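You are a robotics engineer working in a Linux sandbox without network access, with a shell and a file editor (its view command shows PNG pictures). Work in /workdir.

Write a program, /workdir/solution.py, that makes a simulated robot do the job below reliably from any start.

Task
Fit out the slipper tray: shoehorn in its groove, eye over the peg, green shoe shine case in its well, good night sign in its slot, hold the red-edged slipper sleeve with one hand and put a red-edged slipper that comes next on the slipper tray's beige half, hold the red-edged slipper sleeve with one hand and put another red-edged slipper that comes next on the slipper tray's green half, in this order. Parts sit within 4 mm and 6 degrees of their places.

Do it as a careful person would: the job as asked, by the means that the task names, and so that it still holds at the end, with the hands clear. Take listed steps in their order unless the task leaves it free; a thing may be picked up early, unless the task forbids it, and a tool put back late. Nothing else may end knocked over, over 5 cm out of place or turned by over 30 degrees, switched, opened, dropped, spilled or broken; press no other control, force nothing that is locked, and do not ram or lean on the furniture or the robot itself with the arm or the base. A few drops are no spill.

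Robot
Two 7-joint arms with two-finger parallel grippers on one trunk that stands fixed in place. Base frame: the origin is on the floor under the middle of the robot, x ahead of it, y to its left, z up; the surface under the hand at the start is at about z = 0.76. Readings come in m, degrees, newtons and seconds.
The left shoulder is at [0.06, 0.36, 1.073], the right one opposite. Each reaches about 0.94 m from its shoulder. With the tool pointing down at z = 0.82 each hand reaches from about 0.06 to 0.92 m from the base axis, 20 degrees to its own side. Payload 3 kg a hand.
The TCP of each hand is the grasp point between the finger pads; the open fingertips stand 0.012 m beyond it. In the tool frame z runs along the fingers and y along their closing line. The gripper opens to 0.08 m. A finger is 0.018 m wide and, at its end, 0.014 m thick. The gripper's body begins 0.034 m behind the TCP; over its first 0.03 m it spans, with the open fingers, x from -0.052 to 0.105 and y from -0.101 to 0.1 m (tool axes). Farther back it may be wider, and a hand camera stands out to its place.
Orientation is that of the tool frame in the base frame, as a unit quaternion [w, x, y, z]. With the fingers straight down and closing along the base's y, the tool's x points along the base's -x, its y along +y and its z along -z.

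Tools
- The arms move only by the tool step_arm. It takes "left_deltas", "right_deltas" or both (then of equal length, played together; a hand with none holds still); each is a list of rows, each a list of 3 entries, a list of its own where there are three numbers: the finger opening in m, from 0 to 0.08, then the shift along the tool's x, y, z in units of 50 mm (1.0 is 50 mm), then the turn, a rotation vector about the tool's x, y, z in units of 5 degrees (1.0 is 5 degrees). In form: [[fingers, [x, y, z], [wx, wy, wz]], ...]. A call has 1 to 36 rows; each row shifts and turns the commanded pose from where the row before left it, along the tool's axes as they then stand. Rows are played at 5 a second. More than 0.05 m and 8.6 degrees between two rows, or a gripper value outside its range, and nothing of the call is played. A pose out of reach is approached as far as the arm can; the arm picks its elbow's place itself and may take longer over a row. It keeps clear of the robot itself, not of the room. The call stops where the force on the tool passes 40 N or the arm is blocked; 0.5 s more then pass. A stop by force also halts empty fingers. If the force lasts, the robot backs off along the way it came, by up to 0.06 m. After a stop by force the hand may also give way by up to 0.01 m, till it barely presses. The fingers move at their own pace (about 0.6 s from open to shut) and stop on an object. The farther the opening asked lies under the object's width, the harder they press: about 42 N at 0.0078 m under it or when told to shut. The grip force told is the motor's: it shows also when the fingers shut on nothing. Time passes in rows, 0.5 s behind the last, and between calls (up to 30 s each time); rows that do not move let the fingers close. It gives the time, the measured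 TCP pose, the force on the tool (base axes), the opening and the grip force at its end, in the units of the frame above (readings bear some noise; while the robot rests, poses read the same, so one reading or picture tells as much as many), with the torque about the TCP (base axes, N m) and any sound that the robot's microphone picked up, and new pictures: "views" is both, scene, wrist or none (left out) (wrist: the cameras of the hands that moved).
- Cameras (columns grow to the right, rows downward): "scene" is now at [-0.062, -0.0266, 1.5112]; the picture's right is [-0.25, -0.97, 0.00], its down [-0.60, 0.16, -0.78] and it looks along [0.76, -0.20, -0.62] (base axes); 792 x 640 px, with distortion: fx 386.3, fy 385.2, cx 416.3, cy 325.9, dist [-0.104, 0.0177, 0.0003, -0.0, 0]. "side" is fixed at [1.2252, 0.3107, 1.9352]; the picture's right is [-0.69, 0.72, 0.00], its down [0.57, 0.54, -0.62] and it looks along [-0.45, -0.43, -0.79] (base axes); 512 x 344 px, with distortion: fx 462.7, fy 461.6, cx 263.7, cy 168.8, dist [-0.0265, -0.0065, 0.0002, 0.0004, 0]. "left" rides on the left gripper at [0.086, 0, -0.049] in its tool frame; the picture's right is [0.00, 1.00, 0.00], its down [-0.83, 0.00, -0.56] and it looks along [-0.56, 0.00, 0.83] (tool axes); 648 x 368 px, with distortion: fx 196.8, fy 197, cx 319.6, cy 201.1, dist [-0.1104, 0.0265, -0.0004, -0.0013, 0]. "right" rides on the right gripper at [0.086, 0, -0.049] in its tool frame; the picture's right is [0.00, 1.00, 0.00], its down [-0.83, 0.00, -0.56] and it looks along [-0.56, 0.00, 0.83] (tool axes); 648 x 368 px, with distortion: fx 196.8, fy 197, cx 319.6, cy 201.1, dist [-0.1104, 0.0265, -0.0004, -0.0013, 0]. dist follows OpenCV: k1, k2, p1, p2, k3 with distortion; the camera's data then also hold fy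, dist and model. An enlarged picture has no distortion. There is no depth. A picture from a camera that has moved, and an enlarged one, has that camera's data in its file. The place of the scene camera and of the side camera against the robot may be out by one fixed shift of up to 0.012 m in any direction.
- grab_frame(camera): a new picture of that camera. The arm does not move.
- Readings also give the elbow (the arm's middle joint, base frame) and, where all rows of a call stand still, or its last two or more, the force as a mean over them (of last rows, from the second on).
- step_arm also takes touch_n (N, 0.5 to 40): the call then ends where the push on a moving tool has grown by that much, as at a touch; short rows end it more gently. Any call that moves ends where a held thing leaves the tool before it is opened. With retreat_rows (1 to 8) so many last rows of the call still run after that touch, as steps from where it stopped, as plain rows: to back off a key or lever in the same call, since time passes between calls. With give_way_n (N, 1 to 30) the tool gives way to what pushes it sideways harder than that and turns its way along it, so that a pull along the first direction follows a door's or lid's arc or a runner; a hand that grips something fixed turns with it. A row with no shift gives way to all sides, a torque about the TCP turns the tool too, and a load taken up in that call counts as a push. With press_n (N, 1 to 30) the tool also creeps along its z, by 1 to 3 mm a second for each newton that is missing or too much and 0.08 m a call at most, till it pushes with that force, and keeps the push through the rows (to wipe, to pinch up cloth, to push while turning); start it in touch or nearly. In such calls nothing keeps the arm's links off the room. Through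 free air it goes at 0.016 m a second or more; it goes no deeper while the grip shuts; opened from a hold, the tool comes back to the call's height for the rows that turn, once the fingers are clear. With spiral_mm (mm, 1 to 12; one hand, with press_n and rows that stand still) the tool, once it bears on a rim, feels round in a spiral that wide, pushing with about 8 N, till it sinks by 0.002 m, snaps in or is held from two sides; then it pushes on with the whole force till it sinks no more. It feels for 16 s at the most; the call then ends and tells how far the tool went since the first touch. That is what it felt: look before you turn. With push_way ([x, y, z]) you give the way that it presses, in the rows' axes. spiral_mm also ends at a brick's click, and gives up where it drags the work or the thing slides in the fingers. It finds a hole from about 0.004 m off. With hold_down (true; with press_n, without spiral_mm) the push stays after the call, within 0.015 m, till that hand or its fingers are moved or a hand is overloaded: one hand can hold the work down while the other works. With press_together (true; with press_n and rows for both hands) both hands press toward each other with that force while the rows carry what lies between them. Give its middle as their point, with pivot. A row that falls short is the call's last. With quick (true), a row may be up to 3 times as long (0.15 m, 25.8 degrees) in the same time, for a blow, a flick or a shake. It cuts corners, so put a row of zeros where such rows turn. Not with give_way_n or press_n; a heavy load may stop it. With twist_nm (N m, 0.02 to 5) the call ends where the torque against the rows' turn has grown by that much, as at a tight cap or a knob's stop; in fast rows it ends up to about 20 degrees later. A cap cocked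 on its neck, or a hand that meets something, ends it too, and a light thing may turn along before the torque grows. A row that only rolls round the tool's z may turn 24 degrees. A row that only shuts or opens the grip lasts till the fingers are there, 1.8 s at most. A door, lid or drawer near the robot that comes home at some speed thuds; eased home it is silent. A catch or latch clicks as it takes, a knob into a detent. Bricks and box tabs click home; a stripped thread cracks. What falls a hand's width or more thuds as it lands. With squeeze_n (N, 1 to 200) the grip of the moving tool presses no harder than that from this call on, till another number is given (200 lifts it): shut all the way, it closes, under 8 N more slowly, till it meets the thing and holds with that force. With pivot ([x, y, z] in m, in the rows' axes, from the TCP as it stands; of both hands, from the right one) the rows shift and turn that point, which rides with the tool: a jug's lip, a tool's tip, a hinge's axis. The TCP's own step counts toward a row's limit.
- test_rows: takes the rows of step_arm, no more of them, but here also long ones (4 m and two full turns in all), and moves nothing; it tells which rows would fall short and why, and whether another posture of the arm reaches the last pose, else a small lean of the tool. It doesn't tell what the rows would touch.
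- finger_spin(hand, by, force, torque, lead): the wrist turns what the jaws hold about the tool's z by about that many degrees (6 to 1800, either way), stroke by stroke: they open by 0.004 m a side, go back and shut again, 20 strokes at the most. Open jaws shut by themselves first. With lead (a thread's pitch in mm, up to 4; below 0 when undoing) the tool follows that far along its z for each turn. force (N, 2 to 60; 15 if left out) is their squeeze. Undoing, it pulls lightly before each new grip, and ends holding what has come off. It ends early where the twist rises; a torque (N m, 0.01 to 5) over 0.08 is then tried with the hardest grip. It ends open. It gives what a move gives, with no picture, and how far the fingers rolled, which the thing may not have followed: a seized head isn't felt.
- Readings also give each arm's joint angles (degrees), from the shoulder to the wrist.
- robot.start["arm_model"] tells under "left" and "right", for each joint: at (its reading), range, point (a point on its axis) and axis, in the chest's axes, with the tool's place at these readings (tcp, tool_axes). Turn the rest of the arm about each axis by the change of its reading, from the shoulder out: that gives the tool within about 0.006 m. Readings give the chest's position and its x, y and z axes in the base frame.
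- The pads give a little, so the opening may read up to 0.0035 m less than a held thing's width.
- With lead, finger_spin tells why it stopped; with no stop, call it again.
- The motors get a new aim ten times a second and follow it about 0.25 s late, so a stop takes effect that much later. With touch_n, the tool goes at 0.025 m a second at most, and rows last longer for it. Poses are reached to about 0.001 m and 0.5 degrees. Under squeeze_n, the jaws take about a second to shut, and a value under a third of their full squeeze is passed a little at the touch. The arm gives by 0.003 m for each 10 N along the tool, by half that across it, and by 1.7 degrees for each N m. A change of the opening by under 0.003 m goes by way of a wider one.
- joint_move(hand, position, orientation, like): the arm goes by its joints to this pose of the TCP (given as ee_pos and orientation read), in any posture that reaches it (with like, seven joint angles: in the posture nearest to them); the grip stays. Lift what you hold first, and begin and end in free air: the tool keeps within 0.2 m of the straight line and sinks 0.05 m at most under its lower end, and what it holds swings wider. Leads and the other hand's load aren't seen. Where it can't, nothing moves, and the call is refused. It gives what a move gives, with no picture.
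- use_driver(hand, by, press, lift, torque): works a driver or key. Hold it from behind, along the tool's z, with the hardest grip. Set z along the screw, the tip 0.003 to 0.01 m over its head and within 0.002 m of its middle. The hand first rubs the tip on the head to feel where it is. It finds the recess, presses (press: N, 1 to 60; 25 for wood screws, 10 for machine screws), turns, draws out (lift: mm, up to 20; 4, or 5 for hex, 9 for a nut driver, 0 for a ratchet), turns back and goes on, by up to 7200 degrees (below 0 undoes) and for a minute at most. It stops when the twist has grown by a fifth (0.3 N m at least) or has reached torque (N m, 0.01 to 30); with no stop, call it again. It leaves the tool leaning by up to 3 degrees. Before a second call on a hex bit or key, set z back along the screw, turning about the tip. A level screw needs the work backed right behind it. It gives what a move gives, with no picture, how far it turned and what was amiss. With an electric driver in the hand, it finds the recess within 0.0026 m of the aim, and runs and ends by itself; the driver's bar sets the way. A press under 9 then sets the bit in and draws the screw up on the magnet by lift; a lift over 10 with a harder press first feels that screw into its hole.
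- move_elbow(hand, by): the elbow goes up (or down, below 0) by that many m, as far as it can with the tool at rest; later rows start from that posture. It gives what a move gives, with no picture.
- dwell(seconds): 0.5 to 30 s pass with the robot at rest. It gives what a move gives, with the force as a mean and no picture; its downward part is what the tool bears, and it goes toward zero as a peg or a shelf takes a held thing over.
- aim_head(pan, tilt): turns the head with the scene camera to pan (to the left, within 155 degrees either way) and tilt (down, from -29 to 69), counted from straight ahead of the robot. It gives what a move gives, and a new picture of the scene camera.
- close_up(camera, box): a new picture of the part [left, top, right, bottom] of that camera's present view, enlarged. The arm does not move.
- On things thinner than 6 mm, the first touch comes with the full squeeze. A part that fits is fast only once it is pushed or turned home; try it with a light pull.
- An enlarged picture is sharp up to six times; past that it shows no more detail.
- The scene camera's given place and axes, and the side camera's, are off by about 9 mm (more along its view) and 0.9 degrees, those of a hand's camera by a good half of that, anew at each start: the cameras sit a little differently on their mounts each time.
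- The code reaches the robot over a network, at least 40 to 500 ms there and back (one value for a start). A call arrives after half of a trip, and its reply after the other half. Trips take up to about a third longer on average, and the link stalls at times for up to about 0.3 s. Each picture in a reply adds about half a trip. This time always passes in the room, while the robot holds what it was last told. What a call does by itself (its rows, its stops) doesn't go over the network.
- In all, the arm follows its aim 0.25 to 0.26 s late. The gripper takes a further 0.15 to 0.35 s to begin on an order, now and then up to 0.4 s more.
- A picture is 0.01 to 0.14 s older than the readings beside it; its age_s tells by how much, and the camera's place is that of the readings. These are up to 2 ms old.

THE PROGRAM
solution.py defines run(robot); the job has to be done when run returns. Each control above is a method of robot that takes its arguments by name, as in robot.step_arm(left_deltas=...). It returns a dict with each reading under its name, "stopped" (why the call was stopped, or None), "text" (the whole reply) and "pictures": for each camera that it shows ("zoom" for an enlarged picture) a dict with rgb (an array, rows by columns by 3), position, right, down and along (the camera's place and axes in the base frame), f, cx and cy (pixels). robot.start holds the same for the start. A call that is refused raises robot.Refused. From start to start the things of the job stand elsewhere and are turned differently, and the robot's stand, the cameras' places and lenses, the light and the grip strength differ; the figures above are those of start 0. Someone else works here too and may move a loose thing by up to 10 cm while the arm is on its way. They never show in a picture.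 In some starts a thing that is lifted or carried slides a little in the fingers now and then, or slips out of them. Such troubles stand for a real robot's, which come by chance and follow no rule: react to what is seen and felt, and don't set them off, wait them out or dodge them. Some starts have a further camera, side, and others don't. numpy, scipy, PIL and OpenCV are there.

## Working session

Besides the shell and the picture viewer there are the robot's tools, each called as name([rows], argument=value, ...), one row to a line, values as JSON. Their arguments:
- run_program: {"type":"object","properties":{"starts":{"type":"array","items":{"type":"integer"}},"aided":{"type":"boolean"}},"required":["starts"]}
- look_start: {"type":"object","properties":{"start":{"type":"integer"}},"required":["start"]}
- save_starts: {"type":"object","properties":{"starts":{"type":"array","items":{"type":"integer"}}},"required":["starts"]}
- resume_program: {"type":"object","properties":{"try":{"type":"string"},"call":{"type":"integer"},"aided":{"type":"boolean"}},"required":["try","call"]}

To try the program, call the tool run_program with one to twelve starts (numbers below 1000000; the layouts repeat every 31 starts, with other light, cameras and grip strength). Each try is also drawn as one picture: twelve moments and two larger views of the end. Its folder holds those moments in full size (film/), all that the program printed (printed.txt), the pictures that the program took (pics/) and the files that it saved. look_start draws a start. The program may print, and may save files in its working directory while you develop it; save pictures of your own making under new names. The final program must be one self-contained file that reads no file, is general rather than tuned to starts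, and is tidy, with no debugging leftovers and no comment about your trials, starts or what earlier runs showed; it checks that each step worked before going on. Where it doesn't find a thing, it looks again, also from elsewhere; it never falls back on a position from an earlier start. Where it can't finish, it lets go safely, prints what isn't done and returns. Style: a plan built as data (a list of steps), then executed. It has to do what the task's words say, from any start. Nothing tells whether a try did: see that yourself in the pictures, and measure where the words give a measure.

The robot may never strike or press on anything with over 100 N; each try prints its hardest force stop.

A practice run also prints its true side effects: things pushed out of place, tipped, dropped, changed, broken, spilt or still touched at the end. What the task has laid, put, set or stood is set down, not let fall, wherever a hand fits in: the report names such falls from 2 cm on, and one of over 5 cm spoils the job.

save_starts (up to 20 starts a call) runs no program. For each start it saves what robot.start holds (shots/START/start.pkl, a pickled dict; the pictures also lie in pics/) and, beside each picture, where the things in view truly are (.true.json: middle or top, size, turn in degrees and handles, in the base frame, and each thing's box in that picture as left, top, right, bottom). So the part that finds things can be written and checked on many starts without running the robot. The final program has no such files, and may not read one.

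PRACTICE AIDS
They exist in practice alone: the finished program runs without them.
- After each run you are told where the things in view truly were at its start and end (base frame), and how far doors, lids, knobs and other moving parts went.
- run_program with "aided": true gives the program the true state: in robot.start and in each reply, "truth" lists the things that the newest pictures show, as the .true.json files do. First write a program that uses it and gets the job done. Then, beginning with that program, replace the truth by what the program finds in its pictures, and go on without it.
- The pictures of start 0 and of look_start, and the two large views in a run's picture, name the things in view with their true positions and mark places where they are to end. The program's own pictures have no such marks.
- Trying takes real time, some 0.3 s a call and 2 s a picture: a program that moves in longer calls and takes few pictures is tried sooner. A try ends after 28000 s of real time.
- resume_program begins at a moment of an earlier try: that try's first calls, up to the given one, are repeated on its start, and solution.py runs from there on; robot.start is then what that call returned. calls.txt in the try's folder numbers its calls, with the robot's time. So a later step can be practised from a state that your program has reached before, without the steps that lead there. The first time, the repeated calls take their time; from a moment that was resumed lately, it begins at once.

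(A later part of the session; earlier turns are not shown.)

```bash
cd /workdir; for d in runs/019_*; do s=${d##*start}; cp $d/shots.pkl data/d$s.pkl; done; ls -la data; cat runs/019_start6/log.txt | cut -c1-210; grep -h "SHORT\|STOP" runs/019_*/log.txt
```

```text
total 57136
drwxr-xr-x  2 agent agent    4096 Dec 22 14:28 .
drwxr-xr-x 10 agent agent    4096 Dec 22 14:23 ..
-rw-r--r--  1 agent agent 5763463 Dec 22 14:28 d10.pkl
-rw-r--r--  1 agent agent 5273245 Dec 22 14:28 d11.pkl
-rw-r--r--  1 agent agent 5996595 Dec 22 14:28 d16.pkl
-rw-r--r--  1 agent agent 5864739 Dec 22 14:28 d21.pkl
-rw-r--r--  1 agent agent 5687450 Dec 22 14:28 d25.pkl
-rw-r--r--  1 agent agent 5976246 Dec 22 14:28 d26.pkl
-rw-r--r--  1 agent agent 5846411 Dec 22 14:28 d30.pkl
-rw-r--r--  1 agent agent 5903301 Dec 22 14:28 d6.pkl
-rw-r--r--  1 agent agent 6171962 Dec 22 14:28 d7.pkl
-rw-r--r--  1 agent agent 5989123 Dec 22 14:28 d9.pkl
survey   r t 2.2 [ 0.6992 -0.2026  1.0802] [ 0.1 29.8  0.3] F [1.4, -0.3, -0.3] w 0.0799 0.0 q [10, 55, 6, 30, 3, 124, 15] ez 1.185
cal      r t 4.6 [ 0.7595 -0.1761  0.9169] [0.2 0.3 0. ] F [0.3, -0.6, -0.7] w 0.0799 0.1 q [12, 40, 4, 82, -3, 58, 16] ez 1.2609
cal      r t 8.2 [ 0.8075 -0.2     0.9315] [89.7 10.1 -0.3] F [-0.5, 0.2, -0.2] w 0.0799 0.0 q [7, 52, 13, 61, -21, 72, -68] ez 1.2066
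cal      r t 11.8 [ 0.7675 -0.175   0.8757] [1.803e+02 3.410e+01 1.000e-01] F [1.0, 0.5, -0.2] w 0.0799 0.1 q [1, 39, 11, 101, -63, 13, -113] ez 1.2651
cal      r t 14.3 [ 0.7666 -0.1222  0.8859] [130.1  45.    0.3] F [0.4, 0.8, 0.5] w 0.0799 0.0 q [26, 45, 1, 84, -58, 55, -67] ez 1.2357
SHORT 0.0638 76.8
cal      r t 16.4 [ 0.7925 -0.1332  0.8811] [96.5 41.4  0.1] F [-0.3, -0.9, 0.3] w 0.0799 0.1 q [27, 78, 2, 24, -40, 94, -66] ez 1.0577
SHORT 0.0981 102.8
touch    r t 30.5 [ 0.7705 -0.1535  0.7906] [17.3  2.5 -5.8] F [-0.2, 0.0, 0.4] w 0.0002 21.9 q [33, 60, -22, 71, 17, 55, -7] ez 1.1671
press    r t 31.8 [ 0.7709 -0.1533  0.7843] [17.3  2.5 -5.8] F [-0.3, -0.4, 0.2] w 0.0002 22.4 q [33, 60, -22, 71, 17, 55, -7] ez 1.1641
drawn    r t 33.7 [ 0.7288 -0.1533  0.7787] [17.2  1.9 -6.1] F [2.1, 1.5, 4.4] w 0.0002 22.2 q [37, 53, -23, 86, 17, 46, -7] ez 1.2026
SHORT 0.0286 6.7
survey   r t 37.5 [ 0.7082 -0.1465  1.0031] [ 2.7 28.7 -1.6] F [-0.6, -0.5, 0.0] w 0.0797 0.1 q [21, 64, -18, 25, 20, 120, 12] ez 1.1392
[("slipper tray's green half", [0.733, -0.173, 0.765], -91.0), ("slipper tray's beige half", [0.864, -0.177, 0.765], -91.0), ('sign holder', [0.649, -0.009, 0.767], -91.0), ('shoe shine case', [0.626, -0.118, 0
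SHORT 0.3595 39.7
sleeve   r t 38.8 [ 0.7006 -0.1262  0.9987] [ 5.1 29.3 -1. ] F [0.7, 1.2, -0.3] w 0.0797 0.0 q [22, 63, -12, 28, 16, 118, 12] ez 1.1439
shoehorn r t 41.5 [ 0.5589 -0.0195  0.8888] [45.3 34.2  0. ] F [0.3, -0.6, 0.8] w 0.0797 0.2 q [42, 44, -8, 79, -1, 91, -11] ez 1.2428
shoe shine case r t 43.7 [ 0.6551 -0.0895  0.8935] [44.9 34.2  0.1] F [0.3, 0.1, -0.8] w 0.0797 0.1 q [34, 55, -12, 59, -2, 99, -20] ez 1.1896
SHORT 0.0696 0.1
good night sign r t 45.9 [ 0.6629 -0.0449  0.9023] [44.9 34.2 -0.1] F [1.4, -0.8, 0.1] w 0.0797 0.0 q [33, 72, -10, 26, -1, 115, -18] ez 1.0924
tray     r t 50.8 [ 0.7657 -0.174   0.8742] [1.803e+02 3.000e+01 1.000e-01] F [-0.6, 0.6, 0.2] w 0.0797 0.0 q [8, 38, 5, 103, -42, 13, -130] ez 1.2686
well     r t 53.0 [0.7088 0.0064 0.8207] [179.8  20.3   0.2] F [0.6, -0.1, -0.1] w 0.0797 0.1 q [22, 48, 10, 90, -36, 29, -123] ez 1.2247
peg      r t 55.3 [0.8469 0.0043 0.8196] [180.1  24.5   0. ] F [-0.6, 0.3, 0.2] w 0.0797 0.1 q [21, 77, 12, 38, -30, 45, -141] ez 1.0667
SHORT 0.0234 3.3
peglow   r t 57.2 [0.8561 0.0068 0.8142] [179.2  26.2  -3.4] F [-10.8, -9.8, 28.4] w 0.0785 0.1 q [24, 83, 6, 30, -19, 44, -146] ez 1.0313
SHORT 0.0162 3.0
slot     r t 59.4 [ 0.9355 -0.1742  0.8357] [181.1  34.1   3.3] F [0.0, -0.4, -0.2] w 0.0796 0.0 q [13, 82, -1, 30, -16, 36, -156] ez 1.0331
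SHORT 0.0259 2.5
slotlow  r t 60.9 [ 0.936  -0.1736  0.8329] [180.8  34.1   2.6] F [0.3, 0.0, -1.1] w 0.0796 0.1 q [13, 84, -1, 27, -14, 37, -158] ez 1.0206
settle [-7.  -0.5  8.8] [-1.6   0.81 -0.63]
settle [-6.1 -1.1  7.5] [-1.74  0.34 -0.19]
settle [-6.5 -1.1  5.9] [-1.13  0.45 -0.24]
settle [-6.5 -1.3  4.9] [-1.24  0.31 -0.27]
SHORT 0.0045 0.4
SHORT 0.0522 62.0
SHORT 0.099 89.1
SHORT 0.2545 30.0
SHORT 0.0076 0.2
SHORT 0.0045 0.3
SHORT 0.0265 3.7
SHORT 0.0493 4.9
SHORT 0.0444 4.4
SHORT 0.0042 0.6
SHORT 0.0474 56.4
SHORT 0.098 83.4
SHORT 0.0951 11.3
SHORT 0.0637 76.3
SHORT 0.0995 102.1
SHORT 0.0257 5.7
SHORT 0.3617 40.1
SHORT 0.101 0.3
SHORT 0.027 0.7
SHORT 0.0136 0.5
SHORT 0.04 0.6
SHORT 0.0524 62.3
SHORT 0.0988 88.9
SHORT 0.2226 26.3
SHORT 0.0486 56.8
SHORT 0.0968 84.0
SHORT 0.1022 11.9
SHORT 0.0582 68.2
SHORT 0.0985 94.6
SHORT 0.0102 2.2
SHORT 0.319 36.8
SHORT 0.0181 0.4
SHORT 0.0201 3.1
SHORT 0.0154 3.2
SHORT 0.0574 68.9
SHORT 0.0985 95.0
SHORT 0.0101 2.2
SHORT 0.3185 37.1
SHORT 0.0638 76.8
SHORT 0.0981 102.8
SHORT 0.0286 6.7
SHORT 0.3595 39.7
SHORT 0.0696 0.1
SHORT 0.0234 3.3
SHORT 0.0162 3.0
SHORT 0.0259 2.5
SHORT 0.0643 76.2
SHORT 0.1 101.9
SHORT 0.0301 6.5
SHORT 0.359 39.4
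SHORT 0.0904 0.3
SHORT 0.011 0.8
SHORT 0.0285 0.8
SHORT 0.2041 10.0
SHORT 0.1125 5.7
SHORT 0.0466 57.1
SHORT 0.0983 84.4
SHORT 0.0968 11.4
```

```bash
cd /workdir; ls; cat src/a_base.py
```

```text
data
exp1.py
lib0.py
log.txt
pics
runs
shots
solution.py
src
start0
tools
view
"""Fit out the slipper tray: shoehorn, shoe shine case, good night sign and two slippers.

Poses are 4x4 matrices in the base frame, lengths are in metres and angles in degrees.
The right hand looks and places; the left hand holds the slipper sleeve.
"""
from dataclasses import dataclass
from itertools import product

import cv2
import numpy as np
from numpy.linalg import inv, norm
from scipy.optimize import least_squares
from scipy.spatial.transform import Rotation


class Setback(Exception):
    """A step did not go as planned."""


# ---------------------------------------------------------------- poses

def frame(place=(0, 0, 0), yaw=0.0, tilt=0.0, roll=0.0):
    pose = np.eye(4)
    pose[:3, :3] = Rotation.from_euler("ZYX", [yaw, tilt, roll], degrees=True).as_matrix()
    pose[:3, 3] = place
    return pose


def twist(shift_and_turn):
    """The pose for a shift and a rotation vector in radians."""
    pose = np.eye(4)
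    pose[:3, :3] = Rotation.from_rotvec(shift_and_turn[3:]).as_matrix()
    pose[:3, 3] = shift_and_turn[:3]
    return pose


DOWN = np.diag([-1.0, 1.0, -1.0, 1.0])


def tool(place, yaw=0.0, tilt=0.0, roll=0.0):
    """Fingers down. At yaw 0 the camera is on the robot's side; tilt raises the camera's side."""
    return frame(place, yaw, tilt, roll) @ DOWN


def shifted(pose, x=0.0, y=0.0, z=0.0):
    return frame((x, y, z)) @ pose


def at_height(pose, z):
    return shifted(pose, z=z - pose[2, 3])


def carry(pose, points):
    return np.asarray(points, float) @ pose[:3, :3].T + pose[:3, 3]


def heading(pose):
    return np.degrees(np.arctan2(pose[1, 0], pose[0, 0]))


def turn_of(pose):
    return Rotation.from_matrix(pose[:3, :3]).as_rotvec(degrees=True)


def apart(a, b):
    """Distance and angle between two poses."""
    between = inv(a) @ b
    return norm(between[:3, 3]), norm(turn_of(between))


def tool_angles(pose):
    """Yaw, tilt and roll of a tool pose, with the yaw unwound as the wrist has to take it."""
    yaw, tilt, roll = Rotation.from_matrix((pose @ DOWN)[:3, :3]).as_euler("ZYX", degrees=True)
    return np.array([(yaw + 125) % 360 - 125, tilt, roll])


# ---------------------------------------------------------------- arms

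ROW_SHIFT, ROW_TURN, CALL_ROWS = 0.047, 8.2, 36
TIP = 0.0125
WIDE_OPEN = 0.08
FULL_SQUEEZE = 200


class Arm:
    """One arm. Moves are planned from the measured pose, so a steady following error cancels."""

    def __init__(self, robot, side, readings):
        self.robot, self.side, self.readings = robot, side, readings
        self.opening = WIDE_OPEN
        self.stopped = None

    @property
    def pose(self):
        w, x, y, z = self.readings[self.side + "_orientation"]
        pose = frame(self.readings[self.side + "_ee_pos"])
        pose[:3, :3] = Rotation.from_quat([x, y, z, w]).as_matrix()
        return pose

    @property
    def width(self):
        return self.readings[self.side + "_grip_width"]

    def rows(self, way, pace=ROW_SHIFT):
        """Rows along straight legs through the poses of way, none longer than pace."""
        rows, last = [], self.pose
        for goal in way:
            start = np.r_[last[:3, 3], tool_angles(last)]
            leg = np.r_[goal[:3, 3], tool_angles(goal)] - start
            count = int(max(norm(leg[:3]) / pace, 1.03 * norm(leg[3:]) / ROW_TURN)) + 1
            for k in range(1, count + 1):
                point = start + leg * k / count
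                pose = tool(point[:3], *point[3:])
                step = inv(last) @ pose
                rows.append([self.opening, (step[:3, 3] / 0.05).tolist(), (turn_of(step) / 5).tolist()])
                last = pose
        return rows

    def still(self, count):
        return [[self.opening, [0, 0, 0], [0, 0, 0]]] * count

    def play(self, rows, other=None, other_rows=(), **options):
        """Play rows, with those of the other arm beside them. True if nothing stopped them."""
        count = max(len(rows), len(other_rows))
        tracks = {self: rows, other: list(other_rows)} if other else {self: rows}
        tracks = {arm.side + "_deltas": track + arm.still(count - len(track)) for arm, track in tracks.items()}
        for first in range(0, count, CALL_ROWS):
            reply = self.robot.step_arm(**{k: v[first:first + CALL_ROWS] for k, v in tracks.items()}, **options)
            self.readings.update(reply)
            self.stopped = reply["stopped"]
            if self.stopped:
                break
        return not self.stopped

    def move(self, *way, pace=ROW_SHIFT, rest=0, **options):
        if not self.play(self.rows(way, pace) + self.still(rest), **options):
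            raise Setback(f"the {self.side} arm was stopped: {self.stopped}")

    def settle(self, goal, within=0.0002, pace=0.01):
        """Go to goal and trim away what the arm falls short by."""
        for _ in range(4):
            self.move(goal, pace=pace)
            distance, angle = apart(self.pose, goal)
            if distance < within and angle < 0.2:
                return
        if distance > 0.003 or angle > 2:
            raise Setback(f"the {self.side} arm cannot reach its pose")

    def feel(self, goal, force=3.0, pace=0.002):
        """Creep toward goal. True if the tool met something on the way."""
        return not self.play(self.rows([goal], pace), touch_n=force)

    def grip(self, opening, rows=1, **options):
        self.opening = opening
        self.play(self.still(rows), **options)

    def press(self, force, *way, pace=0.008, rest=0):
        """Follow way while pressing straight down."""
        downward = (-self.pose[2, :3]).tolist()
        return self.play(self.rows(way, pace) + self.still(rest), press_n=force, push_way=downward)


# ---------------------------------------------------------------- the hand camera

CAMERA_IN_TOOL = tool((0, 0, 0))
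CAMERA_IN_TOOL[:3] = np.array([[0, -0.8268, -0.5625, 0.086], [1, 0, 0, 0], [0, -0.5625, 0.8268, -0.049]])
PLUMB = 34.2


def looking(point, distance, yaw=0.0, tilt=PLUMB):
    """The tool pose from which the hand camera faces point; at the tilt PLUMB it looks straight down."""
    turned = tool((0, 0, 0), yaw, tilt)
    return shifted(turned, *(np.asarray(point) - carry(turned @ CAMERA_IN_TOOL, (0, 0, distance))))
```

```bash
cd /workdir; cat src/dev_head.py src/exp_data.py; cat tools/geo.py; cat tools/kin.py
```

```text
# ================================================================ DEV
import pickle as _pickle
_LOG=open('log.txt','w')
def log(*a): print(*a,file=_LOG,flush=True)
def show(arm,tag=''):
    p=arm.pose; r=arm.readings
    log('%-8s'%tag,arm.side[0],'t',r['clock'],np.round(p[:3,3],4),np.round(tool_angles(p),1),'F',r[arm.side+'_wrist_force'],'w',arm.width,r[arm.side+'_grip_force'],'q',np.round(r[arm.side+'_joint angles']).astype(int).tolist(),'ez',r[arm.side+'_elbow'][2])
def run(robot):
    rd=dict(robot.start); L=Arm(robot,'left',rd); R=Arm(robot,'right',rd); T={}; shots=[]
    def snap(tag,zooms=()):
        r=robot.grab_frame(camera='right'); pic=r['pictures']['right']; shots.append((tag,'full',pic,R.pose,r['truth']))
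        for t in r['truth']: T[t['name']]=t
        for P,rad in zooms:
            v=np.array(P)-pic['position']; z=v@pic['along']; u=pic['cx']+pic['f']*(v@pic['right'])/z; w=pic['cy']+pic['f']*(v@pic['down'])/z
            hh=max(31,pic['f']*rad/z); hw=hh*648/368; u=np.clip(u,hw,648-hw); w=np.clip(w,hh,368-hh)
            shots.append((tag,'zoom',robot.close_up(camera='right',box=[int(u-hw),int(w-hh),int(u+hw),int(w+hh)])['pictures']['zoom'],R.pose,None))
        show(R,tag)
    def go(*way,**k):
        R.play(R.rows(way)+R.still(1),**k)
        if R.stopped: log('STOP',R.stopped)
        d,a=apart(R.pose,way[-1])
        if d>0.004: log('SHORT',round(d,4),round(a,1))
    R.play(R.rows([looking((0.68,-0.2,0.76),0.42)])+R.still(1),L,L.rows([tool((0.5,0.47,1.08))])); snap('survey')
    g=np.array(T["slipper tray's green half"]['top']); o=g+[0.066,0,0]
    for yaw,tilt,d in ((0,0,0.24),(90,10,0.25),(180,34,0.2),(130,45,0.22),(20,34,0.2)):
        go(looking(o-[0.015,0,0],d,yaw,tilt)); snap('cal')
    c=o+[-0.035,0.033,0]; R.opening=0.
    go(tool(c+[0,0,0.06]),tool(c+[0,0,0.0125+0.006])); R.feel(tool(c+[0,0,0.0125-0.004])); show(R,'touch')
    R.press(5,rest=3); show(R,'press'); R.press(5,shifted(R.pose,x=-0.044)); show(R,'drawn')
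    R.opening=0.08; R.play(R.rows([shifted(R.pose,z=0.02)])); go(shifted(R.pose,z=0.06),looking((0.66,o[1]+0.03,0.76),0.36)); snap('survey')
    log([ (n,T[n].get('centre',T[n].get('top')),T[n].get('yaw')) for n in ("slipper tray's green half","slipper tray's beige half",'sign holder','shoe shine case')])
    o=np.array(T["slipper tray's green half"]['top'])+[0.066,0,-0.005]
    go(looking((0.59,o[1]+0.36,0.76),0.26,45)); snap('sleeve')
    for n,rad in (('shoehorn',0.05),('shoe shine case',0.04),('good night sign',0.045)):
        P=np.array(T[n]['centre']); go(looking(P,0.21,45)); snap(n,[(P,rad)])
    go(looking(o,0.2,180,30)); snap('tray')
    go(tool(o+[-0.093,0.178,0.06],180,20)); snap('well',[(o+[-0.093,0.178,0.02],0.035)])
    go(tool(o+[0.05,0.178,0.06],180,25)); snap('peg',[(o+[0.085,0.178,0.02],0.035)])
    go(tool(o+[0.05,0.178,0.032],180,25)); show(R,'peglow')
    go(tool(o+[0.05,0.178,0.10],180,25),tool(o+[0.144,0,0.09],180,35)); snap('slot',[(o+[0.144,0,0.017],0.03)])
    go(tool(o+[0.144,0,0.048],180,35)); show(R,'slotlow')
    goal=tool(o+[0.144,0,0.062],180,35)
    for k in range(4):
        R.move(goal,pace=0.01); log('settle',np.round((R.pose-goal)[:3,3]*1e3,2),np.round(turn_of(R.pose@inv(goal)),2))
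    go(tool(o+[0.0,0,0.15],180,25))
    _pickle.dump([(a,b,{**{k:v for k,v in p.items() if k!='rgb'},'jpg':cv2.imencode('.png',p['rgb'])[1]},q,t) for a,b,p,q,t in shots],open('shots.pkl','wb'))
import numpy as np,cv2,pickle,json
from scipy.spatial.transform import Rotation as Rot
from scipy.optimize import least_squares
from scipy.ndimage import map_coordinates
def load(png):
    d=json.load(open(png[:-4]+'.json')); d['rgb']=cv2.imread(png)[...,::-1].copy(); return d
def proj(pic,P,cal=np.zeros(6)):
    A=np.array([pic['right'],pic['down'],pic['along']],float); U,_,V=np.linalg.svd(A); A=U@V
    X=((np.asarray(P)-pic['position'])@A.T-cal[:3])@Rot.from_rotvec(cal[3:]).as_matrix()
    z=np.maximum(X[...,2],1e-3); x=X[...,0]/z;y=X[...,1]/z
    if 'dist' in pic:
        k1,k2,p1,p2,k3=pic['dist']; r2=x*x+y*y; g=1+k1*r2+k2*r2**2+k3*r2**3
        x,y=x*g+2*p1*x*y+p2*(r2+2*x*x),y*g+p1*(r2+2*y*y)+2*p2*x*y
    return np.stack([pic['f']*x+pic['cx'],pic.get('fy',pic['f'])*y+pic['cy']],-1)-0.5
def samp(img,uv): return map_coordinates(img,[uv[...,1],uv[...,0]],order=1,cval=np.nan)
def ortho(pic,cal,x0,x1,y0,y1,z,res):
    X,Y=np.meshgrid(np.arange(x1,x0,-res),np.arange(y1,y0,-res),indexing='ij')
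    uv=proj(pic,np.stack([X,Y,np.full_like(X,z)],-1),cal).astype(np.float32)
    return cv2.remap(pic['rgb'],uv[...,0],uv[...,1],cv2.INTER_CUBIC)
def seg(a,b,n=14):
    t=np.linspace(0.1,0.9,n)[:,None]; a=np.array(a,float);b=np.array(b,float); return np.c_[a+(b-a)*t,np.tile((b-a)/np.linalg.norm(b-a),(n,1))]
def rect(x0,x1,y0,y1,z,n=14): return np.vstack([seg((x0,y0,z),(x1,y0,z),n),seg((x1,y0,z),(x1,y1,z),n),seg((x1,y1,z),(x0,y1,z),n),seg((x0,y1,z),(x0,y0,z),n)])
def edgefit(pics,model,p,cal,widths=(6,4,3,2),minstr=2.5,fit_cal=False):
    p=np.array(p,float); ims=[cv2.GaussianBlur(a['rgb'].astype(np.float32),(0,0),0.8) for a in pics]
    for w in widths:
        M=model(p); obs=[]
        for pic,im in zip(pics,ims):
            u=proj(pic,M[:,:3],cal); t=proj(pic,M[:,:3]+1e-4*M[:,3:],cal)-u; t/=np.linalg.norm(t,axis=1)[:,None]+1e-12; n=t[:,::-1]*[1,-1]
            ww=w*max(1,pic['f']/500); s=np.arange(-ww-1,ww+1.01,0.5); uv=u[:,None]+n[:,None]*s[None,:,None]
            v=np.stack([sum(samp(im[...,c],uv+t[:,None]*k) for k in(-2,0,2))/3 for c in range(3)],-1)
            g=np.linalg.norm(v[:,2:]-v[:,:-2],axis=-1); ok=~np.isnan(g).any(1); g=np.nan_to_num(g); j=g.argmax(1); ok&=(j>0)&(j<g.shape[1]-1)&(g.max(1)>minstr)&(((M[:,:3]-pic['position'])@pic['along'])>0.03)
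            i=np.where(ok)[0]; j=j[i]; a,b,c=g[i,j-1],g[i,j],g[i,j+1]; d=s[1:-1][j]+0.25*(a-c)/(a-2*b+c-1e-9)
            obs.append((i,u[i]+n[i]*d[:,None],n[i]))
        p0=p.copy()
        def res(p):
            M=model(p); return np.concatenate([((proj(pic,M[i,:3],cal)-q)*n).sum(1)*min(1,500/pic['f']) for pic,(i,q,n) in zip(pics,obs)]+[(p-p0)*20])
        r=least_squares(res,p,loss='cauchy',f_scale=0.5,x_scale='jac'); p=r.x
    return p,np.median(abs(r.fun))
def draw(pic,M,cal,gain=1):
    im=np.clip(pic['rgb'][...,::-1]*float(gain),0,255).astype(np.uint8).copy()
    for u in proj(pic,M[:,:3],cal):
        if abs(u).max()<3000: cv2.circle(im,(int(round(u[0]*16)),int(round(u[1]*16))),14,(0,255,255),-1,cv2.LINE_AA,4)
    return im
import numpy as np,pickle,json,glob
from scipy.spatial.transform import Rotation as Rot
from scipy.optimize import least_squares
np.set_printoptions(suppress=True,linewidth=200,precision=3)
AM=pickle.load(open('shots/0/start.pkl','rb'))['arm_model']
def Rz(a): return Rot.from_euler('z',a,degrees=True).as_matrix()
def Rx(a): return Rot.from_euler('x',a,degrees=True).as_matrix()
def Ry(a): return Rot.from_euler('y',a,degrees=True).as_matrix()
DOWN=np.diag([-1.,1.,-1.])
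def fk(h,q,pts=False):
    m=AM[h]; R=np.eye(3); t=np.array([0,0,1.073]); P=[];A=[]
    for a,p,d in zip(m['axis'],m['point'],np.radians(np.array(q)-m['at'])):
        a=np.array(a)/np.linalg.norm(a); P.append(R@p+t); A.append(R@a)
        K=np.array([[0,-a[2],a[1]],[a[2],0,-a[0]],[-a[1],a[0],0]]); Ri=np.eye(3)+np.sin(d)*K+(1-np.cos(d))*K@K
        t=t+R@(p-Ri@p); R=R@Ri
    out=R@m['tcp']+t, R@np.array(m['tool_axes']).T
    return out+(np.array(P),np.array(A)) if pts else out
def ik(h,p,R,q0,margin=4,w=2e-4):
    lo,hi=np.array(AM[h]['range']).T; lo=lo+margin;hi=hi-margin; lo[3]=max(lo[3],30)
    q0=np.clip(q0,lo+1e-3,hi-1e-3)
    def f(q):
        a,b=fk(h,q); return np.r_[(a-p)*100,Rot.from_matrix(b@R.T).as_rotvec()*30,(q-q0)*w]
    r=least_squares(f,q0,bounds=(lo,hi),max_nfev=80); return r.x,np.linalg.norm(r.fun[:6])
def layout(s):
    T={}
    for f in glob.glob(f'shots/{s}/pics/*.true.json'):
        for t in json.load(open(f))['things']: T[t['name']]=t
    return T
```

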